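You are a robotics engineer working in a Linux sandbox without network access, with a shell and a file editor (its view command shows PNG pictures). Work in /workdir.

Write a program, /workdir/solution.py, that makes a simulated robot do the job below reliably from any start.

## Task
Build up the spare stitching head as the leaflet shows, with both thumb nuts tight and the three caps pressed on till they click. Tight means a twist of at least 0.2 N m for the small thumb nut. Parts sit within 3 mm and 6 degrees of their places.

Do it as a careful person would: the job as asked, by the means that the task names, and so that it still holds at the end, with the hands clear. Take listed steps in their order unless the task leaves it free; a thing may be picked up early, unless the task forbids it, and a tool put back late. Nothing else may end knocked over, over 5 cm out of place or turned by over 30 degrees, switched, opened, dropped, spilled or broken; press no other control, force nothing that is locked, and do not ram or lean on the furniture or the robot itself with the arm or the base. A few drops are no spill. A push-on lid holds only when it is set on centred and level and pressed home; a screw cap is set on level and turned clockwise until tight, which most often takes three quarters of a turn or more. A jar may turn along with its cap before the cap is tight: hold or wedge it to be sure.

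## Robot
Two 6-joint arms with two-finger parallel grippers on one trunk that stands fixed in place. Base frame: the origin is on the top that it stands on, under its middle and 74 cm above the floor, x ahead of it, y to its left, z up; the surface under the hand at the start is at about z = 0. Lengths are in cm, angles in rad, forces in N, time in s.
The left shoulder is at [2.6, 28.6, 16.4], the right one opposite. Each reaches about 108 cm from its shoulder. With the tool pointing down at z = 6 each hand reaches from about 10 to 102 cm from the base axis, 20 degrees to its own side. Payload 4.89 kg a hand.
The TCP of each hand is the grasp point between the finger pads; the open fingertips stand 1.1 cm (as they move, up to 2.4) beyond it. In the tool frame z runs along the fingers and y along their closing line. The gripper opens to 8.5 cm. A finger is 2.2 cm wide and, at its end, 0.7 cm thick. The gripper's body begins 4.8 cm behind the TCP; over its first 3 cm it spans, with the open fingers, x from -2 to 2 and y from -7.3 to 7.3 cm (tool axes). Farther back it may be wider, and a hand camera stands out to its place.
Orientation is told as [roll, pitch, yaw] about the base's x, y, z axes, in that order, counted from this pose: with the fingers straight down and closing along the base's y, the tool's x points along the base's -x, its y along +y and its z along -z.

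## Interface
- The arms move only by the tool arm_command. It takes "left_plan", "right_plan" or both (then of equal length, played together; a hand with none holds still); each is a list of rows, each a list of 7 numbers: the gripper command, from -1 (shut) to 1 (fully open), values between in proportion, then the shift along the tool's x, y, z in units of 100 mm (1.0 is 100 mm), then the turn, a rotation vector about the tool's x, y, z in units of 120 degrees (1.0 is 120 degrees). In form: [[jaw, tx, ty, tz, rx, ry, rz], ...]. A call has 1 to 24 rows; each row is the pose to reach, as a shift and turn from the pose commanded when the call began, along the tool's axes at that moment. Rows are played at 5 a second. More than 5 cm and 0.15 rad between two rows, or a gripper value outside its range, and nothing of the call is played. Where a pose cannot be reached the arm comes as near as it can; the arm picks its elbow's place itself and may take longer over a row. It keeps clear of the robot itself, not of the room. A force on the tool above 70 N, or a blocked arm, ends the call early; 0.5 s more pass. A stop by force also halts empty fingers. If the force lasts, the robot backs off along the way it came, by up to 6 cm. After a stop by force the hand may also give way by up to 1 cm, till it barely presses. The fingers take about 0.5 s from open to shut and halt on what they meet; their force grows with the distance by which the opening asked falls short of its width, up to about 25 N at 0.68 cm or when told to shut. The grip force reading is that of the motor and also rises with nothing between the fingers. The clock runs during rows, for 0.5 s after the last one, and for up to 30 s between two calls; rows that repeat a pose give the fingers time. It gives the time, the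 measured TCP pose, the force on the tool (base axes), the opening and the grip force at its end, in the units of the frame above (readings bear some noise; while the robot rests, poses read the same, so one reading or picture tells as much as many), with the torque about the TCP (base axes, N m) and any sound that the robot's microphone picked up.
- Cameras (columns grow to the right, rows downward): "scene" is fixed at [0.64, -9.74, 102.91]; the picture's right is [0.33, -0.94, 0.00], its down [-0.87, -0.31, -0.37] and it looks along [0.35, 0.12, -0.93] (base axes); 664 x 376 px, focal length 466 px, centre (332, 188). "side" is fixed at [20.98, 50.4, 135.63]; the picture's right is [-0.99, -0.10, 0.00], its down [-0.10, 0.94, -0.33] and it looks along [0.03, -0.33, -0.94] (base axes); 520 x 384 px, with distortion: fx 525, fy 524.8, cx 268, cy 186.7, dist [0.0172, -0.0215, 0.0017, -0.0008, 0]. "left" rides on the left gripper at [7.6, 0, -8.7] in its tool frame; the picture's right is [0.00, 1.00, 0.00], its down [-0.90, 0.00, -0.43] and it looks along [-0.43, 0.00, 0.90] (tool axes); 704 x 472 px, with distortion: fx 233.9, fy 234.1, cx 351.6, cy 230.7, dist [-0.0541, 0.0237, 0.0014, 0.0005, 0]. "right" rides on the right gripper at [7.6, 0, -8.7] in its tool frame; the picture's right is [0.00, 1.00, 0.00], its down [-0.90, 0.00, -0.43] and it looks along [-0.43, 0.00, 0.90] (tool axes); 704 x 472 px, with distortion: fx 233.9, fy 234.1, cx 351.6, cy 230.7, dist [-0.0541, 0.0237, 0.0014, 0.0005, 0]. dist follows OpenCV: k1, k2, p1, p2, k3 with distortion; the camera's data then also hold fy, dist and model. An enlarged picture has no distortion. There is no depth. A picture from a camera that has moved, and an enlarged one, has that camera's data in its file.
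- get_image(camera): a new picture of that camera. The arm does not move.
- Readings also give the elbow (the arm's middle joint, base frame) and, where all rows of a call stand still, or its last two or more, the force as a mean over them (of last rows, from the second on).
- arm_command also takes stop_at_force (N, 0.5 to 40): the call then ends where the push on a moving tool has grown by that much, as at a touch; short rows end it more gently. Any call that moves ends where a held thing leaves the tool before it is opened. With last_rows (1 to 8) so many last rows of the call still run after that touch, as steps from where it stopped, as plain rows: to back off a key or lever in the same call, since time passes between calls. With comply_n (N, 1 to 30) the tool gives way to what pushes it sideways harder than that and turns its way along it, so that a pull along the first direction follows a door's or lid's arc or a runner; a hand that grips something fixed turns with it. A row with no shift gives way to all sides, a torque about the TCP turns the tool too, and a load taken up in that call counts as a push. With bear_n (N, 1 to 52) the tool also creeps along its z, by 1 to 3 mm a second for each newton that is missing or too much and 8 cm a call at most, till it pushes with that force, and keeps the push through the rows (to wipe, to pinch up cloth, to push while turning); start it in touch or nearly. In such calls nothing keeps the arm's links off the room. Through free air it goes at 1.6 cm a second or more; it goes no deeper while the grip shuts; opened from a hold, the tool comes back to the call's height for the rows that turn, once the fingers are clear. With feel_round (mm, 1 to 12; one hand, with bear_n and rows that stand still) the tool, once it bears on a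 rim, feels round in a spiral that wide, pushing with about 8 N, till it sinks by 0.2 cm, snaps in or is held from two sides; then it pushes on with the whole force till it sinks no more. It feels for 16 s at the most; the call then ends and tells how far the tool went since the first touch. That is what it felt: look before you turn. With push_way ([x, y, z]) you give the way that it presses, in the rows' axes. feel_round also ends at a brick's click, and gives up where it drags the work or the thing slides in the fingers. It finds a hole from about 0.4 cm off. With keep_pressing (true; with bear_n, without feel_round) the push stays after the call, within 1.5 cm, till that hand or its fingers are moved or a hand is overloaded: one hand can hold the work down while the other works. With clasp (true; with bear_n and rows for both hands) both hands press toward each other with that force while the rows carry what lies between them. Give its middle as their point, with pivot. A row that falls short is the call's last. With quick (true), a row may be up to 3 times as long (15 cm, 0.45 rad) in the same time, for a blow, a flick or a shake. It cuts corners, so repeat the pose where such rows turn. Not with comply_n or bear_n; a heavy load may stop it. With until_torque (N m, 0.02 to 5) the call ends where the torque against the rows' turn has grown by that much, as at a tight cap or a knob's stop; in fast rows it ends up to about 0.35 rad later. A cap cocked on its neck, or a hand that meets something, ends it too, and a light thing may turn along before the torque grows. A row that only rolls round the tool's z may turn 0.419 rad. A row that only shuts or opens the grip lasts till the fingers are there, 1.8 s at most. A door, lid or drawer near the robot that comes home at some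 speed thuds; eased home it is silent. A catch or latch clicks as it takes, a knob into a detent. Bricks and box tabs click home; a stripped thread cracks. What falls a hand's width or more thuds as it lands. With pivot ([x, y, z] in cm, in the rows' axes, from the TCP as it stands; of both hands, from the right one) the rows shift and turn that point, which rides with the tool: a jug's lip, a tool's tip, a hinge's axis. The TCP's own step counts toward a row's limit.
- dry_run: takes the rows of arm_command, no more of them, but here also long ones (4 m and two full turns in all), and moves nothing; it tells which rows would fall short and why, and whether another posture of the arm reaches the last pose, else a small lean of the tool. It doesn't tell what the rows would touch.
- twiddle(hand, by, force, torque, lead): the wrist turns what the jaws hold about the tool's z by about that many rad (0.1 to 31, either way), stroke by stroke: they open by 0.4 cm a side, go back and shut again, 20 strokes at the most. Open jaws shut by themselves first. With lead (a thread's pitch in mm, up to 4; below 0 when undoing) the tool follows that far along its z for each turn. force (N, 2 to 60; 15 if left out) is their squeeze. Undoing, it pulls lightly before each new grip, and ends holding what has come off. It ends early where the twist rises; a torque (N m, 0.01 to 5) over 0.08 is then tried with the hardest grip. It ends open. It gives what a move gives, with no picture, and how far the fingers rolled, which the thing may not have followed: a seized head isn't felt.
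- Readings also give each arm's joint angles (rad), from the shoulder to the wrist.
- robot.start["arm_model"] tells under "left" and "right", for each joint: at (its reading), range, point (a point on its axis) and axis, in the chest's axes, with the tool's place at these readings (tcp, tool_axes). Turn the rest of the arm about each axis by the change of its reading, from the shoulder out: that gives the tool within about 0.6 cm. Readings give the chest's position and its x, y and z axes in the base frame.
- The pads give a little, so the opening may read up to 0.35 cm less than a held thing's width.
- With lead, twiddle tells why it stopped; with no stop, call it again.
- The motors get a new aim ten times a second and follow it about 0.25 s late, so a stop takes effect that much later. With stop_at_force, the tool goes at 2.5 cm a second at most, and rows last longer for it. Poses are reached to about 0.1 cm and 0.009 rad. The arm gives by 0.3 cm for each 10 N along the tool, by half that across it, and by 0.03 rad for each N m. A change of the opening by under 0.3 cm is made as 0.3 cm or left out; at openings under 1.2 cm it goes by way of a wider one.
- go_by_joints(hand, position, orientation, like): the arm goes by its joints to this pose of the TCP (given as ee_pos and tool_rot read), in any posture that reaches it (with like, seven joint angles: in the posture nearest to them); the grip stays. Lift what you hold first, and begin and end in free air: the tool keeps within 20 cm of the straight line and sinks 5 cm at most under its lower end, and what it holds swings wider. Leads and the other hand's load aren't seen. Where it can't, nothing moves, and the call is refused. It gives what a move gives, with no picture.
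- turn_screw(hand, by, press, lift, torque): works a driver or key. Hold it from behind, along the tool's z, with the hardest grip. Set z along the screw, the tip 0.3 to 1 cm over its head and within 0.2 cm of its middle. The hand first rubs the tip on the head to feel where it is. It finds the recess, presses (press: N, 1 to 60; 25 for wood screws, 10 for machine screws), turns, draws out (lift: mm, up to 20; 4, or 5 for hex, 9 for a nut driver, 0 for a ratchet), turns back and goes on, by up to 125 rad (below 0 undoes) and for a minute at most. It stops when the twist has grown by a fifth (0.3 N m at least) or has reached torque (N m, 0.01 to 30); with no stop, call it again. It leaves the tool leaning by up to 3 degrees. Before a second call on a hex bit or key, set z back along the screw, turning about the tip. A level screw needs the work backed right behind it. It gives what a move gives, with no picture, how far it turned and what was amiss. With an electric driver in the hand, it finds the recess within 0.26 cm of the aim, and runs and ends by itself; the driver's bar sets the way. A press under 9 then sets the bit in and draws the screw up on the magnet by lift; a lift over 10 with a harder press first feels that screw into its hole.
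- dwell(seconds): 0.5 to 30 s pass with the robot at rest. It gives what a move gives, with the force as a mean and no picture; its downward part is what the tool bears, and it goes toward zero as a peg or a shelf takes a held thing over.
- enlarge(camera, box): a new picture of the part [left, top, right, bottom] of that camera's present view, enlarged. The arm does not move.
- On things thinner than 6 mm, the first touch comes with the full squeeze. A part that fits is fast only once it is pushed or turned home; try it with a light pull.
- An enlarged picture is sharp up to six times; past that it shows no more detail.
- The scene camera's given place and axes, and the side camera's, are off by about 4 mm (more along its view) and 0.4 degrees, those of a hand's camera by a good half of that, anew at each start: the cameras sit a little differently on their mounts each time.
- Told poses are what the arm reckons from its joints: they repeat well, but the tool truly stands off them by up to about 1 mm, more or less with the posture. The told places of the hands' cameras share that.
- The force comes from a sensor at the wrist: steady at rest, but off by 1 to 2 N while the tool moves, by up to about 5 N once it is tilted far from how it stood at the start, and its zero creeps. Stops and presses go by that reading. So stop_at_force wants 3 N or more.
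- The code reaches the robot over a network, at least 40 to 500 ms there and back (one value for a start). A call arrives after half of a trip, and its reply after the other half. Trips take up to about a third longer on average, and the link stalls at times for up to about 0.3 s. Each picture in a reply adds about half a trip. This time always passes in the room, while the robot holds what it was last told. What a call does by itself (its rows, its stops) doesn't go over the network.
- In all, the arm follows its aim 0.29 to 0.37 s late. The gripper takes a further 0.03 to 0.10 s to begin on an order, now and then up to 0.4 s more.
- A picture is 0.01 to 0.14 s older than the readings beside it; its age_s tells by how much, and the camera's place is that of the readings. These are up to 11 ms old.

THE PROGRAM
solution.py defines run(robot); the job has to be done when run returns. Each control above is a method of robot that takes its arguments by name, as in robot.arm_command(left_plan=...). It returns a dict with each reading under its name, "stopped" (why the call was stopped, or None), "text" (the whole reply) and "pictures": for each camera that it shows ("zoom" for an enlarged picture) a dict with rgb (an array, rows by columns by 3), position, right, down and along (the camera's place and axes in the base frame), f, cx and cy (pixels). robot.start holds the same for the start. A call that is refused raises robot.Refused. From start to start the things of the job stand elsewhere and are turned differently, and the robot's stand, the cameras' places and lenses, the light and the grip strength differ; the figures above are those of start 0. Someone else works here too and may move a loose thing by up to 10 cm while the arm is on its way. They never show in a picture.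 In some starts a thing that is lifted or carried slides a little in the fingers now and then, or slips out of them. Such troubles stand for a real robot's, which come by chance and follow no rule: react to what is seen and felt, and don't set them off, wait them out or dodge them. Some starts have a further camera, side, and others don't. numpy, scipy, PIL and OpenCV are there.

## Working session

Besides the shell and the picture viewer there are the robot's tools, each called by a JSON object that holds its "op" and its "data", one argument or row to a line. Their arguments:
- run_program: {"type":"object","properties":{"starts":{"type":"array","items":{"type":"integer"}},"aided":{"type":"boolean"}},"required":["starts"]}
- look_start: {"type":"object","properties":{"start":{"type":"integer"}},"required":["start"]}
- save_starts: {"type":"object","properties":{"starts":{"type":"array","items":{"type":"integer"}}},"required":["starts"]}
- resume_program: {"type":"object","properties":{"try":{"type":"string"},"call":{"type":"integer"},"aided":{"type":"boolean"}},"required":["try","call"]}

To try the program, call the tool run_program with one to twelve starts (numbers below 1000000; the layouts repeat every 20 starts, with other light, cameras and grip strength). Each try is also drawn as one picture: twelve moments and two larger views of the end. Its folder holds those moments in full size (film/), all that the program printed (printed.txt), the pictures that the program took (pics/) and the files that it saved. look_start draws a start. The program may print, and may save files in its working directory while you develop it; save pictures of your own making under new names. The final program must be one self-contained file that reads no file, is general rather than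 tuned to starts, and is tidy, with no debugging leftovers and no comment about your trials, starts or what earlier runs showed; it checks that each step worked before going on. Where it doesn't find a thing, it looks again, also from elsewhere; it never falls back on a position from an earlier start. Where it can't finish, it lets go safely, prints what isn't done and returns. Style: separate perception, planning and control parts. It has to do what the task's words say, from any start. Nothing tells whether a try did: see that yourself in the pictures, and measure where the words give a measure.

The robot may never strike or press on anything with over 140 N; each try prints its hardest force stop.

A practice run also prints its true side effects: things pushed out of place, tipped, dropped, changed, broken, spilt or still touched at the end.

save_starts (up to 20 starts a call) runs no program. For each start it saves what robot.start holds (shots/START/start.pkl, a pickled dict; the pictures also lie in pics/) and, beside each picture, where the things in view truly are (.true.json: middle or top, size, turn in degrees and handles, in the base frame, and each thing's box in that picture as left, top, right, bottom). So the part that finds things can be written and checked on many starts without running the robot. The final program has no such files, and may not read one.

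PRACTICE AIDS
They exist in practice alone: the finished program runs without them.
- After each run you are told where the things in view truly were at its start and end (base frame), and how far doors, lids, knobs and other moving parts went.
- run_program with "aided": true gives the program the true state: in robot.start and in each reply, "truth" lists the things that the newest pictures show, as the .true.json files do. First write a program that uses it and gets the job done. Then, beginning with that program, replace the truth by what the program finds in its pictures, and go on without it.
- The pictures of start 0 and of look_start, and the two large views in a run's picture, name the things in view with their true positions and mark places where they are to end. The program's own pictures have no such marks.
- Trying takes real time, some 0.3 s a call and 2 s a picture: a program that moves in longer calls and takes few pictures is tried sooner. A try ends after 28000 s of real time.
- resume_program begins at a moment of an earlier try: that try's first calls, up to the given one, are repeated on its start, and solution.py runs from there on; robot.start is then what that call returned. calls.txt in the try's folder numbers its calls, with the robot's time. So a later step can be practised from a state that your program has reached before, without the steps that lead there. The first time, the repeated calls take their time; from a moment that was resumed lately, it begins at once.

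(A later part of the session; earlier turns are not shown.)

```bash
cd /workdir; ls; wc -l src/*.py; cat mk.sh; cat src/a_head.py src/b_geometry.py src/c_models.py
```

```text
__pycache__
build.sh
data
exp
mk.sh
montage.py
pics
rot.py
runs
shots
solution.py
src
start0
v
   23 src/a_head.py
  207 src/b_geometry.py
  200 src/c_models.py
  229 src/d_fit.py
  265 src/e_find.py
   87 src/f_kin.py
  241 src/g_plan.py
  179 src/h_control.py
  324 src/i_job.py
 1755 total
#!/bin/bash
# mk.sh [extra files] : builds solution.py from src, plus optional debug files
cd /workdir; cat src/[a-z]_*.py "$@" > solution.py; python3 -m py_compile solution.py && python3 -c "import solution" ; rm -f log.txt
"""Builds up the spare stitching head with a two-armed robot and its hand cameras.

Perception fits edge models of the parts to pictures, planning picks grips and routes that are clear
of everything seen, and control carries out the leaflet's steps, checking each before the next.
"""

import copy
import functools
import math
import re
from dataclasses import dataclass, field

import cv2
import numpy as np
from scipy.spatial.transform import Rotation


class Trouble(Exception):
    """Something did not work; the caller looks again and tries anew."""


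class OutOfReach(Trouble):
    """This hand has no clear way to do it."""


# ======================================================================================
# Geometry: poses are 4 x 4 matrices, lengths are in cm
# ======================================================================================

UP = np.array([0.0, 0.0, 1.0])
TOOL_DOWN = np.diag([-1.0, 1.0, -1.0])


def pose(position=(0, 0, 0), axes=None):
    out = np.eye(4)
    out[:3, 3] = position
    if axes is not None:
        out[:3, :3] = axes
    return out


def turn(vector):
    return cv2.Rodrigues(np.asarray(vector, float).reshape(3, 1))[0]


def turn_z(angle):
    return turn([0, 0, angle])


def turn_y(angle):
    return turn([0, angle, 0])


def turn_of(axes):
    return Rotation.from_matrix(axes).as_rotvec()


def turn_between(a, b):
    """The shortest rotation that takes direction a to direction b."""
    axis = np.cross(a, b)
    size = np.linalg.norm(axis)
    if size < 1e-9:
        return np.eye(3) if a @ b > 0 else turn(np.pi * unit(np.cross(a, [0.6, 0.8, 0.1])))
    return turn(axis / size * math.atan2(size, a @ b))


def unit(vector):
    return np.asarray(vector, float) / (np.linalg.norm(vector, axis=-1, keepdims=True) + 1e-12)


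def inverse(frame):
    return pose(-frame[:3, :3].T @ frame[:3, 3], frame[:3, :3].T)


def apply(frame, points):
    return np.asarray(points, float) @ frame[:3, :3].T + frame[:3, 3]


def shifted(frame, shift):
    return pose(frame[:3, 3] + shift, frame[:3, :3])


def nudged(frame, step):
    """The frame moved by step[:3] and turned about its origin by step[3:], in the outer axes."""
    return pose(frame[:3, 3] + step[:3], turn(step[3:]) @ frame[:3, :3])


def apart(a, b):
    """The distance and the angle between two poses."""
    return math.dist(a[:3, 3], b[:3, 3]), np.linalg.norm(turn_of(a[:3, :3].T @ b[:3, :3]))


def yaw_of(frame):
    return math.atan2(frame[1, 0], frame[0, 0])


def tilt_of(frame):
    return math.acos(min(1.0, max(-1.0, frame[2, 2])))


def wrapped(angle, period=2 * np.pi):
    return (angle + period / 2) % period - period / 2


class Shape:
    """Boxes and upright cylinders, together with the edges that a camera sees on them."""

    def __init__(self):
        self.boxes, self.cylinders = [], []
        self.lines, self.circles, self.flanks = [], [], []

    def rectangle(self, x0, x1, y0, y1, z, weight=1.0):
        corners = [(x0, y0, z), (x1, y0, z), (x1, y1, z), (x0, y1, z)]
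        self.lines += [(corners[i - 1], corners[i], weight) for i in range(4)]
        return self

    def circle(self, x, y, radius, z, weight=1.0):
        self.circles.append((x, y, radius, z, weight))
        return self

    def box(self, x0, x1, y0, y1, z0, z1, top=1.0, sides=0.5, foot=0.5):
        self.boxes.append(((x0, y0, z0), (x1, y1, z1)))
        for z, weight in ((z1, top), (z0, foot)):
            if weight:
                self.rectangle(x0, x1, y0, y1, z, weight)
        if sides:
            self.lines += [((x, y, z0), (x, y, z1), sides) for x in (x0, x1) for y in (y0, y1)]
        return self

    def cylinder(self, x, y, radius, z0, z1, top=1.0, sides=1.0, foot=0.5):
        self.cylinders.append((x, y, radius, z0, z1))
        for z, weight in ((z1, top), (z0, foot)):
            if weight:
                self.circle(x, y, radius, z, weight)
        if sides:
            self.flanks.append((x, y, radius, z0, z1, sides))
        return self

    def edges(self, eye, spacing):
        """Points, tangents and weights along all edges, for a camera at eye."""
        lines = list(self.lines)
        for x, y, radius, z0, z1, weight in self.flanks:
            reach = math.hypot(eye[0] - x, eye[1] - y)
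            half = math.acos(min(1.0, radius / max(reach, 1e-6)))
            for angle in math.atan2(eye[1] - y, eye[0] - x) + np.array([half, -half]):
                u, v = x + radius * math.cos(angle), y + radius * math.sin(angle)
                lines.append(((u, v, z0), (u, v, z1), weight if half > 0.5 else 0.0))
        points, tangents, weights = [], [], []
        for a, b, weight in lines:
            a, b = np.array(a, float), np.array(b, float)
            length = math.dist(a, b)
            count = max(2, round(length / spacing))
            points.append(a + np.outer((np.arange(count) + 0.7) / (count + 0.4), b - a))
            tangents.append(np.broadcast_to((b - a) / length, (count, 3)))
            weights.append(np.full(count, weight))
        for x, y, radius, z, weight in self.circles:
            count = max(12, round(2 * np.pi * radius / spacing))
            angle = np.arange(count) * 2 * np.pi / count
            cos, sin = np.cos(angle), np.sin(angle)
            points.append(np.column_stack([x + radius * cos, y + radius * sin, np.full(count, z)]))
            tangents.append(np.column_stack([-sin, cos, np.zeros(count)]))
            weights.append(np.full(count, weight))
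        return np.vstack(points), np.vstack(tangents), np.concatenate(weights)

    def hides(self, points, eye, grow=-0.01):
        """Which of the points this shape hides from a camera at eye."""
        ray = eye - points
        ray = np.where(np.abs(ray) < 1e-9, 1e-9, ray)
        hidden = np.zeros(len(points), bool)
        if self.boxes:
            boxes = np.array(self.boxes, float)[:, :, None, :]
            a, b = (boxes[:, 0] - grow - points) / ray, (boxes[:, 1] + grow - points) / ray
            enter, leave = np.minimum(a, b).max(2), np.maximum(a, b).min(2)
            hidden |= (np.maximum(enter, 0) < np.minimum(leave, 1)).any(0)
        if self.cylinders:
            x, y, radius, z0, z1 = np.array(self.cylinders, float).T[:, :, None]
            dx, dy = points[:, 0] - x, points[:, 1] - y
            flat = ray[:, 0] ** 2 + ray[:, 1] ** 2
            middle = -(dx * ray[:, 0] + dy * ray[:, 1]) / flat
            square = middle ** 2 - (dx ** 2 + dy ** 2 - (radius + grow) ** 2) / flat
            half = np.sqrt(np.maximum(square, 0))
            a, b = (z0 - grow - points[:, 2]) / ray[:, 2], (z1 + grow - points[:, 2]) / ray[:, 2]
            enter = np.maximum(np.maximum(middle - half, np.minimum(a, b)), 0)
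            leave = np.minimum(np.minimum(middle + half, np.maximum(a, b)), 1)
            hidden |= ((square > 0) & (enter < leave)).any(0)
        return hidden

    def distance(self, points):
        """Signed distance from each point to the shape."""
        best = np.full(len(points), np.inf)
        for low, high in self.boxes:
            gap = np.maximum(np.array(low) - points, points - np.array(high))
            best = np.minimum(best, np.linalg.norm(np.maximum(gap, 0), axis=1) + np.minimum(gap.max(1), 0))
        for x, y, radius, z0, z1 in self.cylinders:
            side = np.hypot(points[:, 0] - x, points[:, 1] - y) - radius
            end = np.maximum(z0 - points[:, 2], points[:, 2] - z1)
            outside = np.hypot(np.maximum(side, 0), np.maximum(end, 0))
            best = np.minimum(best, outside + np.minimum(np.maximum(side, end), 0))
        return best

    def bounds(self):
        corners = [corner for box in self.boxes for corner in box]
        corners += [corner for x, y, r, z0, z1 in self.cylinders for corner in ((x - r, y - r, z0), (x + r, y + r, z1))]
        return np.min(corners, 0), np.max(corners, 0)

    def skin(self, spacing):
        """Points all over the surface."""
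        def spaced(low, high):
            return np.linspace(low, high, math.ceil((high - low) / spacing) + 1)

        points = []
        for low, high in self.boxes:
            grid = np.stack(np.meshgrid(*map(spaced, low, high)), -1).reshape(-1, 3)
            points.append(grid[((grid == low) | (grid == high)).any(1)])
        for x, y, radius, z0, z1 in self.cylinders:
            angles = np.linspace(0, 2 * np.pi, 4 * math.ceil(radius * 2 / spacing), endpoint=False)
            points.append([(x + radius * math.cos(t), y + radius * math.sin(t), z) for t in angles for z in spaced(z0, z1)])
        return np.vstack(points)


def clearance(solids, points, enough=1.0):
    """The least distance from the points to the solids (pairs of a shape and its pose), up to enough."""
    least = enough
    for shape, frame in solids:
        local, (low, high) = apply(inverse(frame), points), shape.bounds
        local = local[((local > low - enough) & (local < high + enough)).all(1)]
        if len(local):
            least = min(least, shape.distance(local).min())
    return least


# ======================================================================================
# Models: the gripper, the head's body and its parts (origin in the middle of the foot)
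# ======================================================================================

MAX_OPENING = 8.53
CAMERA_PLACE = (7.6, 0.0, -8.7)
BOARD_TOP = 1.2
BOARD_SIZE = (32.0, 84.0)
DECK = 3.0
LEAFLET_HEIGHT, LEAFLET_LEAN = 30.5, 0.55
STUDS = [(-11.0, 4.0), (-11.0, -4.0)]
FEED_PINS = [(6.0, 1.75), (6.0, -1.75)]
WIRE_PINS = [(12.2, -0.9), (10.2, 0.9), (14.2, 0.9)]
SHAFT = (0.7, 0.0)
CRANK_HOLE = (-0.75, 0.0)
CRANK_PIN = (0.95, 0.0)
DRIVER_PIN = (4.15, 0.0)


def finger_reach(gap):
    """How far the fingertips stand beyond the TCP at this opening."""
    return math.sqrt(5.75 ** 2 - (3.7 - (MAX_OPENING - gap) / 2) ** 2) - 3.32


def gripper_shape(gap):
    """Fingers, linkage and palm in the tool frame."""
    tip, pad = finger_reach(gap), gap / 2
    shape = Shape()
    for inner, outer, half, z0, z1 in ((pad, pad + 0.75, 1.1, tip - 1.4, tip),
                                       (pad, pad + 1.5, 1.1, tip - 3.75, tip - 1.4),
                                       (pad, pad + 3.2, 1.4, -4.8, tip - 3.3),
                                       (min(pad, 1.0), pad + 1.6, 2.0, -4.8, tip - 3.9)):
        shape.box(-half, half, inner, outer, z0, z1).box(-half, half, -outer, -inner, z0, z1)
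    span = 6.4 + 0.9 * gap / MAX_OPENING
    return shape.box(-2.0, 2.0, -span, span, -7.8, -4.8).cylinder(0, 0, 4.2, -20.0, -6.3)


@functools.cache
def gripper_points(gap):
    """Points on the gripper and its camera, close together on the fingers."""
    fine, coarse = gripper_shape(gap).skin(0.38), gripper_shape(gap).box(4.0, 9.7, -1.7, 1.7, -11.8, -8.0).skin(1.3)
    return np.vstack([fine[fine[:, 2] > -1.0], coarse[coarse[:, 2] <= -1.0]])


def body_shape():
    shape = Shape().box(-15.5, 15.5, -5.5, 5.5, 0, 3.0, top=0, sides=0, foot=0)
    for x0, x1, y0, y1 in ((-15.1, -2.95, 1.675, 2.66), (-15.1, -2.95, -2.66, -1.675),
                           (-15.1, -14.6, -1.7, 1.7), (-3.45, -2.95, -1.7, 1.7)):
        shape.box(x0, x1, y0, y1, 3.0, 3.53, top=0, sides=0, foot=0)
    shape.rectangle(-15.09, -2.95, -2.655, 2.655, 3.53, 0.5).rectangle(-14.585, -3.445, -1.675, 1.675, 3.53, 0.5)
    shape.rectangle(-1.5, 3.5, -4.8, -3.4, 3.0)
    for x, y in STUDS:
        shape.cylinder(x, y, 0.8, 3.0, 5.25, foot=0).cylinder(x, y, 0.295, 5.25, 7.5, top=0, foot=0).circle(x, y, 0.2, 7.6)
        shape.circle(-5.0, 1.1 * y, 0.51, 3.04).circle(14.3, 1.1 * y, 0.51, 3.04)
    for x, y in FEED_PINS:
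        shape.cylinder(x, y, 0.9, 3.0, 3.6, foot=0).cylinder(x, y, 0.4, 3.6, 5.7, top=0, foot=0).circle(x, y, 0.3, 5.82)
    for x, y in WIRE_PINS:
        shape.cylinder(x, y, 0.5, 3.0, 3.3, foot=0).cylinder(x, y, 0.25, 3.3, 4.7, top=0, foot=0).circle(x, y, 0.145, 4.8)
    return shape.cylinder(*SHAFT, 1.1, 3.0, 4.0, foot=0).box(0.325, 1.075, -0.375, 0.375, 4.0, 5.12, top=0.5, foot=0)


def with_pin(shape, at, z0, z1):
    return shape.cylinder(*at, 0.3, z0, z1 - 0.1, top=0, foot=0).circle(*at, 0.2, z1)


def ring_shape(radius, height, bore, bevel=0.0):
    shape = Shape().cylinder(0, 0, radius, 0, height, top=0, foot=0)
    shape.circle(0, 0, radius, bevel, 0.5).circle(0, 0, radius - bevel, height).circle(0, 0, bore, height)
    if bevel:
        shape.circle(0, 0, radius, height - bevel, 0.3)
    return shape.circle(0, 0, bore, 0)


def cap_shape(radius, bore):
    shape = Shape().cylinder(0, 0, radius, 0, 1.0, foot=1.0).cylinder(0, 0, 0.4 * radius, 1.0, 1.17, 0, 0, 0)
    return shape.circle(0, 0, bore, 0)


# Colours as ranges of log(red / green), log(blue / green) and log brightness, each less that of the board's wood.
COLOURS = {"wood": ((-0.09, -0.12, -0.7), (0.07, 0.09, 0.5)), "brown": ((0.03, -0.25, -1.3), (0.3, 0.06, -0.15)),
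           "black": ((-0.22, 0.1, -2.5), (0.0, 0.4, -0.55)), "white": ((-0.12, 0.07, -0.45), (-0.01, 0.21, 0.7)),
           "steel": ((-0.24, 0.13, -0.8), (-0.03, 0.33, 0.6)), "red": ((0.5, -0.15, -1.7), (1.6, 0.4, 0.0)),
           "yellow": ((0.0, -1.4, -1.2), (0.3, -0.45, 0.2)), "brass": ((-0.05, -0.85, -1.0), (0.2, -0.3, 0.4)),
           "orange": ((-0.12, -0.55, -1.1), (0.6, 0.08, 0.6)), "blue": ((-0.7, 0.4, -1.3), (-0.25, 1.0, 0.4)),
           "green": ((-0.85, -0.3, -1.2), (-0.25, 0.01, 0.2)), "paper": ((-0.17, -0.3, -0.9), (0.3, 0.4, 0.8))}


@dataclass(eq=False)
class Kind:
    """One sort of part."""
    name: str
    count: int
    colour: str
    shape: Shape
    length: float        # along x, across the fingers
    width: float         # along y, between the fingers
    height: float        # without a pin
    tip: float           # how high above the foot the fingertips end
    waist: float = 0.0   # for a round part: where along its axis it is held when it has to be turned over
    flips: bool = False  # whether it is the same upside down
    keyed: bool = False  # whether its two ends differ

    def __post_init__(self):
        self.round = self.waist > 0
        self.centre = np.array([0.0, 0.0, self.height / 2])
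        self.radius = self.width / 2 if self.round else math.hypot(self.length, self.width) / 2
        self.skin = self.shape.skin(0.4)

    def posed(self, centre, axes):
        return pose(centre - axes @ self.centre, axes)

    def lying(self):
        """The ways in which it can lie on a table, as turns about y: upright, on its side, upside down."""
        return [0.0] if not self.round else [0.0, np.pi / 2] if self.flips else [0.0, np.pi / 2, np.pi]

    def rest_height(self, axes):
        """How high its centre is when it touches a table in this orientation."""
        return -((self.skin - self.centre) @ axes[2]).min()


def pierced_box(length, width, height, holes=()):
    shape = Shape().box(-length / 2, length / 2, -width / 2, width / 2, 0, height)
    for x, radius in holes:
        shape.circle(x, 0, radius, height)
    return shape


BENDER = Kind("bender bar", 1, "black", pierced_box(11.0, 3.2, 1.4).rectangle(-5.1, 5.1, -0.74, 0.74, 1.4),
              11.0, 3.2, 1.4, 0.7)
CRANK = Kind("crank arm", 1, "yellow", with_pin(pierced_box(3.7, 2.2, 1.2), CRANK_PIN, 1.2, 2.8)
             .rectangle(-1.19, -0.31, -0.44, 0.44, 1.2), 3.7, 2.2, 1.2, 0.25, keyed=True)
DRIVER = Kind("driver bar", 1, "blue", with_pin(pierced_box(9.78, 1.37, 1.75), DRIVER_PIN, 1.75, 2.9),
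              9.78, 1.4, 1.75, 1.05, keyed=True)
LINK = Kind("drive link", 1, "orange", pierced_box(7.64, 1.78, 0.8, [(-2.925, 0.37), (2.925, 0.37)]),
            7.64, 1.8, 0.8, 0.12, flips=True)
PLATE = Kind("face plate", 1, "green", pierced_box(10.4, 4.4, 0.8, [(-4.0, 0.39), (4.0, 0.39), (0.0, 0.66)]),
             10.4, 4.4, 0.8, 0.12, flips=True)
WIRE_ROLLER = Kind("wire roller", 3, "white", ring_shape(0.8, 1.2, 0.29), 1.6, 1.6, 1.2, 0.22, 0.6, flips=True)
FEED_ROLLER = Kind("feed roller", 2, "steel", ring_shape(1.7, 1.4, 0.45, 0.1), 3.4, 3.4, 1.4, 0.25, 0.7, flips=True)
CRANK_CAP = Kind("crank cap", 1, "red", cap_shape(0.745, 0.33), 1.5, 1.5, 1.2, 0.25, 0.5)
ROLLER_CAP = Kind("roller cap", 2, "black", cap_shape(0.845, 0.43), 1.7, 1.7, 1.2, 0.25, 0.5)
NUT = Kind("thumb nut", 2, "brass", Shape().cylinder(0, 0, 1.288, 0.38, 1.4).cylinder(0, 0, 0.7, 0, 0.38, top=0)
           .circle(0, 0, 0.33, 1.4).circle(0, 0, 0.33, 0), 2.6, 2.6, 1.4, 0.45, 0.9)
SWIVEL = Kind("wire swivel", 1, "steel", Shape().cylinder(0, 0, 0.58, 0, 0.8, top=0).cylinder(0, 0, 1.0, 0.8, 1.1)
              .cylinder(0, 0, 0.7, 1.1, 2.3, top=0, foot=0.3).circle(0, 0, 0.6, 2.4), 1.4, 1.4, 2.4, 1.3, 2.15)
HOLDER = Kind("swivel's holder", 1, "brown", pierced_box(2.8, 2.8, 0.9, [(0.0, 0.66)]), 2.8, 2.8, 0.9, 0.0)
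KINDS = [BENDER, CRANK, DRIVER, LINK, PLATE, WIRE_ROLLER, FEED_ROLLER, CRANK_CAP, ROLLER_CAP, NUT, SWIVEL, HOLDER]
BODY = body_shape()
BOARD = pierced_box(*BOARD_SIZE, BOARD_TOP)
TABLE = Shape().box(-200, 200, -200, 200, -10, 0)
ROBOT = (Shape().cylinder(0, 0, 5.8, 0, 14).box(0, 7.5, -3, 3, 6, 14).box(-8, 2, -3, 3, 0, 50)
         .cylinder(6, 42, 8.5, 0, 26).cylinder(6, -42, 8.5, 0, 26))


@dataclass(eq=False)
class Part:
    """A part where it was last seen."""
    kind: Kind
    frame: np.ndarray
    score: float = 0.0
    beyond: set = field(default_factory=set)  # the hands that found no way to it

    @property
    def centre(self):
        return apply(self.frame, self.kind.centre)

    @property
    def solid(self):
        return self.kind.shape, self.frame


@dataclass(eq=False)
class Step:
    """One part's place on the body."""
    kind: Kind
    seat: np.ndarray     # its pose in the body's frame
    missed: float        # the least height above the seat at which it stops when it misses its pin or pocket
    loose: float = 0.0   # the height above the seat at which it stops until it is pressed or screwed home
    finish: str = ""


LEAFLET_STEPS = [
    Step(BENDER, pose([-9.02, 0, DECK]), 0.53),
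    Step(CRANK, pose([SHAFT[0], SHAFT[1] - CRANK_HOLE[0], 4.0], turn_z(np.pi / 2)), 1.05),
    Step(DRIVER, pose([-9.05, 0, 3.43]), 0.95),
    Step(LINK, pose([-2.1, 0.85, 5.2], turn_z(0.295)), 1.1),
    *(Step(WIRE_ROLLER, pose([*pin, 3.3]), 1.5) for pin in WIRE_PINS),
    *(Step(FEED_ROLLER, pose([*pin, 3.6]), 2.2) for pin in FEED_PINS),
    *(Step(ROLLER_CAP, pose([*pin, 5.03]), 0.77, 0.15, "press") for pin in FEED_PINS),
    Step(CRANK_CAP, pose([SHAFT[0], 1.7, 6.03]), 0.77, 0.15, "press"),
    Step(PLATE, pose([STUDS[0][0], 0, 5.25], turn_z(np.pi / 2)), 2.3),
    *(Step(NUT, pose([*stud, 6.05]), 1.5, 0.62, "screw") for stud in STUDS),
    Step(SWIVEL, pose([STUDS[0][0], 0, 5.25]), 0.8)]


def placed(fitted, body):
    """The fitted parts, whose poses are kept in the body's frame, as solids: pairs of a shape and its pose."""
    return [(step.kind.shape, body @ frame) for step, frame in fitted.items()]
```

```bash
cd /workdir; cat src/d_fit.py
```

```text
# ======================================================================================
# Perception: fitting models to the edges in pictures
# ======================================================================================

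class View:
    """A picture without distortion, with its camera's place and the gripper that stands in it."""

    def __init__(self, picture, mount, tool, gap):
        self.matrix = np.array([[picture["f"], 0, picture["cx"]], [0, picture.get("fy", picture["f"]), picture["cy"]],
                                [0, 0, 1]])
        self.rgb = np.ascontiguousarray(picture["rgb"])
        if "dist" in picture:
            self.rgb = cv2.undistort(self.rgb, self.matrix, np.array(picture["dist"], float))
        left, _, right = np.linalg.svd(np.column_stack([picture["right"], picture["down"], picture["along"]]))
        self.told = pose(picture["position"], left @ right)
        self.camera = self.told @ mount
        self.tool, self.gripper = tool, gripper_shape(gap)
        self.smoothed = {}

    @property
    def eye(self):
        return self.camera[:3, 3]

    def in_tool_frame(self):
        view = copy.copy(self)
        view.camera, view.tool = inverse(self.tool) @ self.camera, np.eye(4)
        return view

    def project(self, points):
        rays = (np.asarray(points, float) - self.eye) @ self.camera[:3, :3] @ self.matrix.T
        return rays[..., :2] / np.maximum(rays[..., 2:], 1e-3)

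    def contains(self, pixels, margin=0):
        return ((pixels >= margin) & (pixels <= np.array(self.rgb.shape[1::-1]) - 1 - margin)).all(-1)

    def scale(self, point):
        """Pixels to the cm at this point."""
        return self.matrix[0, 0] / max((point - self.eye) @ self.camera[:3, 2], 1.0)

    def sample(self, pixels, blur):
        if blur not in self.smoothed:
            self.smoothed[blur] = cv2.GaussianBlur(self.rgb.astype(np.float32), (0, 0), blur)
        flat = pixels.reshape(len(pixels), -1, 2).astype(np.float32)
        values = cv2.remap(self.smoothed[blur], flat, None, cv2.INTER_LINEAR, borderMode=cv2.BORDER_REPLICATE)
        return values.reshape(*pixels.shape[:-1], 3)

    def edge_field(self, blur):
        if ("edges", blur) not in self.smoothed:
            self.smoothed["edges", blur] = edge_field(self.rgb, blur)
        return self.smoothed["edges", blur]

    def hidden(self, points, others=(), grow=0.04):
        """Which of the points lie behind the gripper or one of the other things."""
        hidden = np.zeros(len(points), bool)
        for shape, frame in [(self.gripper, self.tool), *others]:
            back = inverse(frame)
            hidden |= shape.hides(apply(back, points), apply(back, self.eye), grow)
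        return hidden

    def outline(self, shape, frame, others=(), spacing=0.12):
        """The model's edge points in sight: in the base frame, as pixels, with their normals and weights."""
        eye = apply(inverse(frame), self.eye)
        points, tangents, weights = shape.edges(eye, spacing)
        keep = (weights > 0) & ~shape.hides(points, eye)
        points, tangents, weights = apply(frame, points[keep]), tangents[keep] @ frame[:3, :3].T, weights[keep]
        pixels = self.project(points)
        keep = self.contains(pixels, 4)
        keep[keep] = ~self.hidden(points[keep], others)
        points, pixels = points[keep], pixels[keep]
        along = (self.project(points + 0.01 * tangents[keep]) - pixels) / 0.01
        length = np.linalg.norm(along, axis=1)
        weights = weights[keep] * np.minimum(1.0, length / self.scale(frame[:3, 3]))
        return points, pixels, unit(along[:, ::-1] * [-1, 1]), weights

    def contrast(self, pixels, normals, reach, stride=1.0):
        """How sharply the colour changes across each edge, at offsets from -reach to reach strides."""
        offsets = np.arange(-reach - 1, reach + 2) * stride
        across = pixels[:, None] + offsets[:, None] * normals[:, None]
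        along = (normals[:, ::-1] * [-1.5, 1.5] * stride)[:, None]
        profile = sum(self.sample(across + k * along, max(0.9, 0.7 * stride)) for k in (-1, 0, 1)) / 3
        change = np.linalg.norm(profile[:, 2:] - profile[:, :-2], axis=2)
        return change / (0.5 * (profile[:, 2:] + profile[:, :-2]).mean(2) + 40)

    def nearest_edges(self, pixels, normals, radius):
        """The offset along each normal to the likeliest edge within the radius, and how clear that edge is."""
        stride = max(1, int(radius / 8))
        reach = math.ceil(radius / stride) + 1
        contrast = self.contrast(pixels, normals, reach, stride)
        before, here, after = contrast[:, :-2], contrast[:, 1:-1], contrast[:, 2:]
        offsets = np.arange(1 - reach, reach)
        merit = np.sqrt(here) * (here >= before) * (here > after) * np.exp(-(offsets / reach) ** 2)
        rows, best = np.arange(len(pixels)), merit.argmax(1)
        a, b, c = before[rows, best], here[rows, best], after[rows, best]
        fraction = np.clip(0.5 * (a - c) / np.minimum(a - 2 * b + c, -1e-6), -0.5, 0.5)
        return (offsets[best] + fraction) * stride, clarity(b) * (merit.max(1) > 0)

    def leverage(self, points, normals):
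        """How many pixels each edge moves along its normal for a cm of the point, in base axes."""
        local = (points - self.eye) @ self.camera[:3, :3]
        depth = local[:, 2:]
        slope = np.hstack([normals, -(normals * local[:, :2]).sum(1, keepdims=True) / depth])
        return (slope * self.matrix[0, 0] / depth) @ self.camera[:3, :3].T


def clarity(contrast):
    return contrast ** 2 / (contrast ** 2 + 0.05 ** 2)


def edge_field(rgb, blur):
    """For each pixel a complex number: its angle is twice the direction of the edge there, its size how clear it is."""
    smooth = cv2.GaussianBlur(np.log(rgb.astype(np.float32) + 30), (0, 0), blur)
    slope = (cv2.Sobel(smooth, -1, 1, 0) + 1j * cv2.Sobel(smooth, -1, 0, 1)) * np.float32(blur / 8)
    energy = (np.abs(slope) ** 2).sum(2)
    return (slope ** 2).sum(2) / (energy + 0.5 * cv2.GaussianBlur(energy, (0, 0), 2.5 * blur) + 0.03 ** 2)


def edge_pattern(normals, weights):
    """What the edge field is multiplied by to give the share of these edges that it bears out."""
    return (normals[:, 0] - 1j * normals[:, 1]) ** 2 * weights / max(weights.sum(), 1e-6)


def scan(shape, frame, views, shifts, others=(), grain=0.06):
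    """The one of the shifts that lays the shape best on the edges in the views; gives that pose and its merit."""
    merit = np.zeros(len(shifts))
    for view in views:
        points, pixels, normals, weights = view.outline(shape, frame, others, spacing=0.25)
        if len(points):
            middle = points.mean(0)
            edges = view.edge_field(max(1, round(grain * view.scale(middle))))
            moved = pixels + (view.project(middle + shifts) - view.project(middle))[:, None]
            columns, rows = np.clip(moved.round().astype(int), 0, np.array(edges.shape[::-1]) - 1).transpose(2, 0, 1)
            merit += (edges[rows, columns] @ edge_pattern(normals, weights)).real / len(views)
    return shifted(frame, shifts[merit.argmax()]), merit.max()


def lattice(x, y, z, step):
    """Shifts of up to x, y and z either way."""
    ranges = [np.arange(-round(reach / step), round(reach / step) + 1) * step for reach in (x, y, z)]
    return np.stack(np.meshgrid(*ranges), -1).reshape(-1, 3)


def robust_step(slopes, offsets, weights, stiffness, drift, tolerance):
    """Least squares with a prior, in which offsets far beyond the tolerance lose their say."""
    step = np.zeros(slopes.shape[1])
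    for width in (2.0, 1.4, 1.0, 1.0):
        trust = weights / (1 + ((offsets - slopes @ step) / (width * tolerance)) ** 2) ** 2
        step = np.linalg.solve(slopes.T @ (slopes * trust[:, None]) + np.diag(stiffness),
                               slopes.T @ (trust * offsets) - stiffness * drift)
    return step


def fit(shape, frame, views, spread, radii=(0.3, 0.2, 0.1, 0.05, 0.03), others=(), spacing=0.12):
    """The pose near frame at which the shape's edges lie on those in the views.

    spread tells how far it may stray (three shifts and three turns, base axes); radii are in cm.
    """
    start, stiffness = frame, 1 / np.square(spread)
    for radius in radii:
        slopes, offsets, weights, tolerances = [], [], [], []
        for view in views:
            points, pixels, normals, weight = view.outline(shape, frame, others, spacing)
            if len(points) < 6:
                continue
            reach = max(2.5, radius * view.scale(frame[:3, 3]))
            offset, clear = view.nearest_edges(pixels, normals, reach)
            lever = view.leverage(points, normals)
            slopes.append(np.hstack([lever, np.cross(points - frame[:3, 3], lever)]))
            offsets.append(offset)
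            weights.append(weight * clear * 0.2)
            tolerances.append(np.full(len(points), reach / 2.5))
        if not slopes:
            break
        drift = np.concatenate([frame[:3, 3] - start[:3, 3], turn_of(frame[:3, :3] @ start[:3, :3].T)])
        frame = nudged(frame, robust_step(np.vstack(slopes), np.concatenate(offsets), np.concatenate(weights),
                                          stiffness, drift, np.concatenate(tolerances)))
    return frame


def support(shape, frame, views, others=(), spacing=0.12):
    """The share of the shape's edges that the views bear out, that share for the least borne out direction of edge,
    and the length of edge in sight."""
    directions = np.exp(1j * np.arange(8) * np.pi / 8)
    found = least = total = 0.0
    for view in views:
        _, pixels, normals, weights = view.outline(shape, frame, others, spacing)
        if len(pixels):
            slack = max(1.5, 0.025 * view.scale(frame[:3, 3]))
            offsets, clear = view.nearest_edges(pixels, normals, 2 * slack)
            borne = clear * np.exp(-(offsets / slack) ** 4)
            facing = weights * (np.column_stack([directions.real, directions.imag]) @ normals.T) ** 4
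            least += weights.sum() * ((facing @ borne + 0.5) / (facing.sum(1) + 1.0)).min()
            found += weights @ borne
            total += weights.sum()
    return found / max(total, 1e-6), least / max(total, 1e-6), total * spacing


def calibrate(views, body, others):
    """Fit the camera's place on its hand together with the body's pose, from views at several turns of the wrist.

    Gives how well the worst view agrees, the body's pose and the camera's offset from its told place.
    """
    for view in views:
        view.camera = view.told
    shifts = [scan(BODY, body, [view], lattice(2.4, 2.4, 0, 0.1), others, 0.1)[0][:2, 3] - body[:2, 3] for view in views]
    causes = np.vstack([np.hstack([np.eye(2), -view.tool[:2, :2]]) for view in views])
    rough = np.linalg.lstsq(causes, np.concatenate(shifts), rcond=None)[0]
    body, mount = shifted(body, [*rough[:2], 0]), pose(views[0].told[:3, :3].T @ views[0].tool[:3, :2] @ rough[2:])
    stiffness = 1 / np.square([2, 2, 0.01, 0.001, 0.001, 0.2, 0.3, 0.3, 0.3, 0.006, 0.006, 0.006])
    for radius in (0.4, 0.3, 0.2, 0.15, 0.1, 0.07, 0.05, 0.04):
        slopes, offsets, weights = [], [], []
        for view in views:
            view.camera = view.told @ mount
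            points, pixels, normals, weight = view.outline(BODY, body, others, 0.2)
            reach = max(2.5, radius * view.scale(body[:3, 3]))
            offset, clear = view.nearest_edges(pixels, normals, reach)
            lever, axes = view.leverage(points, normals), view.told[:3, :3]
            slopes.append(np.hstack([lever, np.cross(points - body[:3, 3], lever), -lever @ axes,
                                     -np.cross(points - view.eye, lever) @ axes]))
            offsets.append(offset)
            weights.append(weight * clear * 0.2)
        drift = np.concatenate([np.zeros(6), mount[:3, 3], turn_of(mount[:3, :3])])
        step = robust_step(np.vstack(slopes), np.concatenate(offsets), np.concatenate(weights), stiffness, drift,
                           reach / 2.5)
        body, mount = nudged(body, step[:6]), nudged(mount, step[6:])
    for view in views:
        view.camera = view.told @ mount
    return min(support(BODY, body, [view], others)[0] for view in views), body, mount
```

```bash
cd /workdir; cat src/e_find.py
```

```text
# ======================================================================================
# Perception: finding the things on the table
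# ======================================================================================

PITCH = 0.15
GRID = np.stack(np.meshgrid(np.arange(-6, 70, PITCH), np.arange(-58, 74, PITCH), [BOARD_TOP]), -1)[:, :, 0]


def tints(rgb):
    red, green, blue = np.moveaxis(np.log(rgb + 4.0), -1, 0)
    return np.stack([red - green, blue - green, (red + green + blue) / 3], -1)


def has_colour(relative_tints, colour):
    low, high = COLOURS[colour]
    return ((relative_tints >= low) & (relative_tints <= high)).all(-1)


def disc(diameter):
    size = 2 * round(diameter / PITCH / 2) + 1
    return cv2.getStructuringElement(cv2.MORPH_ELLIPSE, (size, size))


def largest_patch(mask):
    """The x and y of the grid points in the mask's largest connected patch."""
    count, labels, stats, _ = cv2.connectedComponentsWithStats(mask.astype(np.uint8))
    return GRID[labels == 1 + stats[1:, cv2.CC_STAT_AREA].argmax()][:, :2] if count > 1 else np.zeros((0, 2))


def rectangle_round(points, height):
    """The pose of the least rectangle round the points, with x along its longer side, and its size."""
    middle, size, degrees = cv2.minAreaRect(points.astype(np.float32))
    yaw = math.radians(degrees) + (np.pi / 2 if size[1] > size[0] else 0.0)
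    return pose([*middle, height], turn_z(yaw)), sorted(size, reverse=True)


def best_of(trials):
    return max(trials, key=lambda trial: trial[1])[0]


def shadow_of(shape, frame, eye, grow=0.3):
    """The grid points that the shape hides from the eye."""
    coarse, back = GRID[2::5, 2::5], inverse(frame)
    hidden = shape.hides(apply(back, coarse.reshape(-1, 3)), apply(back, eye), grow)
    return cv2.resize(hidden.reshape(coarse.shape[:2]).astype(np.uint8), GRID.shape[1::-1]) > 0


class TopView:
    """A picture from high above, redrawn on the plane of the board."""

    def __init__(self, view):
        self.view = view
        pixels = view.project(GRID)
        self.seen = view.contains(pixels, 5)
        self.seen &= ~shadow_of(view.gripper, view.tool, view.eye) & ~shadow_of(ROBOT, np.eye(4), view.eye, 0)
        rgb = view.sample(pixels, 0.9)
        self.tints, self.edges = tints(rgb), edge_field(rgb, 0.8) * self.seen
        lit = self.tints[self.seen & (rgb[..., 1] > 60)]
        self.wood = np.median(lit[lit[:, 0] > np.percentile(lit[:, 0], 92) - 0.08], axis=0)

    def coloured(self, colour):
        return self.seen & has_colour(self.tints - self.wood, colour)

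    def candidates(self, kind, allowed):
        """Likely places of a kind of part: points on the board's plane, each with an orientation."""
        patch = disc(min(kind.width, 2.4))
        weight = allowed * np.minimum(2 * cv2.filter2D(np.float32(self.coloured(kind.colour)), -1, patch / patch.sum()), 1)
        cells, margin = np.argwhere(weight > 0.4), round(kind.radius / PITCH) + 3
        if not len(cells):
            return
        window = tuple(slice(max(low - margin, 0), high + margin) for low, high in zip(cells.min(0), cells.max(0)))
        for lying in kind.lying():
            count = round(11 * kind.radius) if not kind.round else 8 if lying == np.pi / 2 else 1
            turns = [turn_z(np.pi * i / count) @ turn_y(lying) for i in range(count)]
            merits = np.array([match_from_above(kind.shape, axes, self.edges[window]) for axes in turns])
            merit = merits.max(0) * weight[window]
            peaks = map(tuple, np.argwhere((merit > 0.12) & (merit == cv2.dilate(merit, disc(2.0)))))
            for peak in sorted(peaks, key=lambda peak: -merit[peak])[:kind.count + (3 if kind.round else 1)]:
                yield GRID[window][peak], turns[merits[:, peak[0], peak[1]].argmax()]


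def match_from_above(shape, axes, edges):
    """How well the shape, so turned and seen from straight above, lies on a top view's edges at each point."""
    eye = axes[2] * 1e4 + 1.0
    points, tangents, weights = shape.edges(eye, PITCH)
    tangents = (tangents @ axes.T)[:, :2]
    weights = weights * ~shape.hides(points, eye) * np.linalg.norm(tangents, axis=1)
    cells = (points @ axes.T)[:, :2] / PITCH
    cells -= (cells.max(0) + cells.min(0)) / 2
    reach = math.ceil(np.abs(cells).max())
    pattern = np.zeros((2 * reach + 1,) * 2, np.complex64)
    columns, rows = (cells.round().astype(int) + reach).T
    np.add.at(pattern, (rows, columns), edge_pattern(unit(tangents[:, ::-1] * [-1, 1]), weights))
    return (cv2.filter2D(edges.real.copy(), -1, pattern.real.copy())
            - cv2.filter2D(edges.imag.copy(), -1, pattern.imag.copy()))


def opened(mask, diameter):
    """The mask without what is narrower than the diameter."""
    return cv2.morphologyEx(mask.astype(np.uint8), cv2.MORPH_OPEN, disc(diameter)) > 0


def find_wood(tops):
    return np.any([opened(top.coloured("wood"), 1.2) for top in tops], 0)


def find_board(tops):
    """The board's pose; None if the views do not show all of it."""
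    points = largest_patch(find_wood(tops))
    if len(points):
        frame, size = rectangle_round(points, 0.0)
        if np.allclose(size, BOARD_SIZE[::-1], atol=4.0):
            return pose(frame[:3, 3], turn_z(wrapped(yaw_of(frame) - np.pi / 2, np.pi)))
    return None


def on_board(board, points, margin=0.0):
    return (np.abs(apply(inverse(board), points)[..., :2]) < np.array(BOARD_SIZE) / 2 - margin).all(-1)


def find_body(tops, board, fitted):
    """The pose of the head's body: the one large thing on the board, turned so that its edges fit."""
    covered = on_board(board, GRID) & np.any([top.seen for top in tops], 0) & ~find_wood(tops)
    points = largest_patch(opened(covered, 8.0))
    if not len(points):
        raise Trouble("the head's body was not found")
    rough = rectangle_round(points, BOARD_TOP)[0]
    views = [max((top.view for top in tops), key=lambda view: view.outline(BODY, rough, spacing=0.5)[3].sum())]
    guesses = [rough @ pose(axes=turn_z(half + slight)) for half in (0, np.pi) for slight in np.arange(-6, 7) * 0.015]
    trials = [scan(BODY, guess, views, lattice(2.0, 2.0, 0, 0.14), placed(fitted, guess), 0.1) for guess in guesses]
    frame = best_of(trials)
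    frame = fit(BODY, frame, views, [1, 1, 0.001, 0.001, 0.001, 0.1], (0.25, 0.15, 0.1), placed(fitted, frame), 0.25)
    if support(BODY, frame, views, placed(fitted, frame))[0] < 0.5:
        raise Trouble("the head's body was not found")
    return frame


def find_leaflet(tops, board):
    """The leaflet as a slab that leans back from its foot line behind the board: a list of one solid, or of none."""
    behind = apply(inverse(board), GRID)[..., 0] - BOARD_SIZE[0] / 2
    paper = np.any([top.coloured("paper") for top in tops], 0) & (behind > 0.6) & (behind < 12)
    points = largest_patch(opened(paper, 0.6))
    across, first, depth = np.unique(points[:, 1], return_index=True, return_counts=True)
    deep = np.maximum.reduceat(points[:, 0], first) - points[first, 0] > 4.5 if len(points) else depth
    if deep.sum() * PITCH < 12:
        return []
    foot = np.column_stack([points[first, 0], across])[deep]
    dx, dy, x, y = cv2.fitLine(foot.astype(np.float32), cv2.DIST_L1, 0, 0.01, 0.01).ravel()
    frame = pose([x, y, 0.0], turn_z(-math.atan(dx / dy)) @ turn_y(LEAFLET_LEAN))
    return [(Shape().box(0, 5.0, foot[0, 1] - y, foot[-1, 1] - y, 0, LEAFLET_HEIGHT), frame)]


def colour_share(kind, frame, views, wood):
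    """The share of the part's upper side that has its colour in the views."""
    points = apply(frame, (kind.skin - kind.centre) * 0.8 + kind.centre)
    points = points[points[:, 2] >= points[:, 2].max() - 0.35 * np.ptp(points[:, 2])]
    shares = []
    for view in views:
        pixels = view.project(points)
        pixels = pixels[view.contains(pixels) & ~view.hidden(points)]
        if len(pixels):
            shares.append(has_colour(tints(view.sample(pixels, 0.9)) - wood, kind.colour).mean())
    return max(shares, default=0.0)


def likeness(kind, frame, views, wood, others=()):
    """How much what the views show there is this kind of part, from 0 to 1."""
    borne, least, length = support(kind.shape, frame, views, others)
    coloured = min(1.0, 0.4 + 1.5 * colour_share(kind, frame, views, wood))
    return (borne + least) / 2 * min(1.0, length / (3 * kind.radius)) * coloured


def find_parts(top, scene, kinds):
    """All that look like loose parts of these kinds in one top view."""
    view, fixed = top.view, [*scene.assembly(), *scene.leaflet]
    allowed = np.ones(GRID.shape[:2], bool)
    for shape, frame in scene.leaflet:
        allowed &= ~shadow_of(shape, frame, view.eye)
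    deck = shadow_of(BODY, scene.body, view.eye, 0)
    for region in (allowed & ~deck, deck):
        for kind in kinds:
            for point, axes in top.candidates(kind, region):
                ground = BOARD_TOP + DECK if region is deck else scene.ground(point)
                centre = point + (view.eye - point) * (ground + kind.height * 0.8 - point[2]) / (view.eye[2] - point[2])
                centre[2] = ground + kind.rest_height(axes)
                part = refined(kind, centre, axes, top)
                part.score *= 0.75 if region is deck else 1.0
                if clearance(fixed, part.centre[None]) > 0.3:
                    yield part


def refined(kind, centre, axes, top):
    """A candidate fitted to the top view: as it is, end for end, or else leaning, as on the board's edge."""
    best = Part(kind, kind.posed(centre, axes))
    level = [turn_z(half) @ axes for half in (0, np.pi)]
    leaning = [turn(0.42 * turn_z(way) @ axes[:, 0]) @ axes for way in np.arange(0, 2 * np.pi, np.pi / (4 if kind.round else 1))]
    for turns, sunk in ((level, 0.0), (leaning, 0.3)):
        guesses = [kind.posed(centre - sunk * UP, turned) for turned in turns]
        frame = best_of([scan(kind.shape, guess, [top.view], lattice(0.7, 0.7, 0, 0.1)) for guess in guesses])
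        frame = fit(kind.shape, frame, [top.view], [0.3, 0.3, 0.1, 0.08, 0.08, 0.1], (0.2, 0.12, 0.1))
        score = likeness(kind, frame, [top.view], top.wood)
        if score > best.score + 0.03:
            best = Part(kind, frame, score)
        if not 0.3 < best.score < 0.75 or kind.radius < 1.2 or abs(axes[2, 2]) < 0.5:
            break
    return best


def locate(kind, guess, views, wood, others):
    """The part near the guessed pose, however it lies, from close views out of two directions."""
    centre = apply(guess, kind.centre)
    if kind.round:
        turns = [turn_y(lying) for lying in kind.lying() if lying != np.pi / 2]
        turns += [turn_z(yaw) @ turn_y(tilt) for tilt in (0.5, np.pi / 2) for yaw in np.arange(16) * np.pi / 8]
    else:
        leans = [(0, 0, 0), (0.2, 0, 0), (-0.2, 0, 0), (0.42, 0, 0), (-0.42, 0, 0), (0, 0.12, 0), (0, -0.12, 0)]
        turns = [turn_z(yaw_of(guess) + half + slight / kind.radius) @ turn(lean) for lean in leans
                 for half in (0, np.pi)[:1 + kind.keyed] for slight in (-0.25, 0, 0.25)]
    trials = [scan(kind.shape, kind.posed(centre, axes), views, lattice(1.5, 1.5, 0.75, 0.125), others, 0.07)
              for axes in [guess[:3, :3], *turns]]
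    parts = []
    for frame, _ in sorted(trials, key=lambda trial: -trial[1])[:6]:
        frame = fit(kind.shape, frame, views, [0.5, 0.5, 0.5, 0.3, 0.3, 0.3], (0.2, 0.15, 0.1, 0.07, 0.05, 0.03), others)
        parts.append(Part(kind, frame, likeness(kind, frame, views, wood, others)))
    part = max(parts, key=lambda part: part.score)
    part.frame = levelled(kind, part.frame, views, others)
    return part


def levelled(kind, frame, views, others):
    """The pose set exactly level if it nearly is, and with its upper face up if the two faces are alike."""
    centre, axes = apply(frame, kind.centre), frame[:3, :3]
    if kind.flips and axes[2, 2] < 0:
        axes = axes @ turn([np.pi, 0, 0])
    vertical = UP * np.sign(axes[2, 2])
    if math.dist(axes[:, 2], vertical) > max(0.035, 0.11 / kind.radius):
        return kind.posed(centre, axes)
    frame = kind.posed(centre, turn_between(axes[:, 2], vertical) @ axes)
    return fit(kind.shape, frame, views, [0.3, 0.3, 0.3, 1e-4, 1e-4, 0.1], (0.07, 0.04), others)


def measure_hold(kind, held, view):
    """The part's pose in the tool frame, which may have slid or swung from the expected one; and its support."""
    view, centre = view.in_tool_frame(), apply(held, kind.centre)
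    sight = unit(centre - view.eye)
    shifts = lattice(1.2, 0.1, 0, 0.05) @ np.array([np.cross([0, 1, 0], sight), [0, 1, 0], sight])
    swings = sorted(np.arange(-8, 9) * 0.06, key=abs)
    trials = [scan(kind.shape, kind.posed(centre, turn_y(swing) @ held[:3, :3]), [view], shifts) for swing in swings]
    frame = best_of([(frame, merit - 0.15 * abs(swing)) for (frame, merit), swing in zip(trials, swings)])
    slid = 0.03 + math.dist(apply(frame, kind.centre), centre)
    frame = fit(kind.shape, frame, [view], [slid, 0.05, slid, 0.003, 0.1, 0.003], (0.1, 0.07, 0.05, 0.03), spacing=0.08)
    borne = support(kind.shape, frame, [view])[0]
    if apart(frame, held)[1] < max(0.025, 0.07 / kind.radius):
        frame = kind.posed(apply(frame, kind.centre), held[:3, :3])
    return frame, borne


def measure_body(body, view, others):
    """The body's pose in a close view, and its support."""
    body = pose([*body[:2, 3], BOARD_TOP], turn_z(yaw_of(body)))
    body = scan(BODY, body, [view], lattice(0.6, 0.6, 0, 0.06), others)[0]
    body = fit(BODY, body, [view], [0.1, 0.1, 0.05, 1e-4, 1e-4, 0.02], (0.15, 0.1, 0.06, 0.04), others, 0.2)
    return body, support(BODY, body, [view], others)[0]
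```

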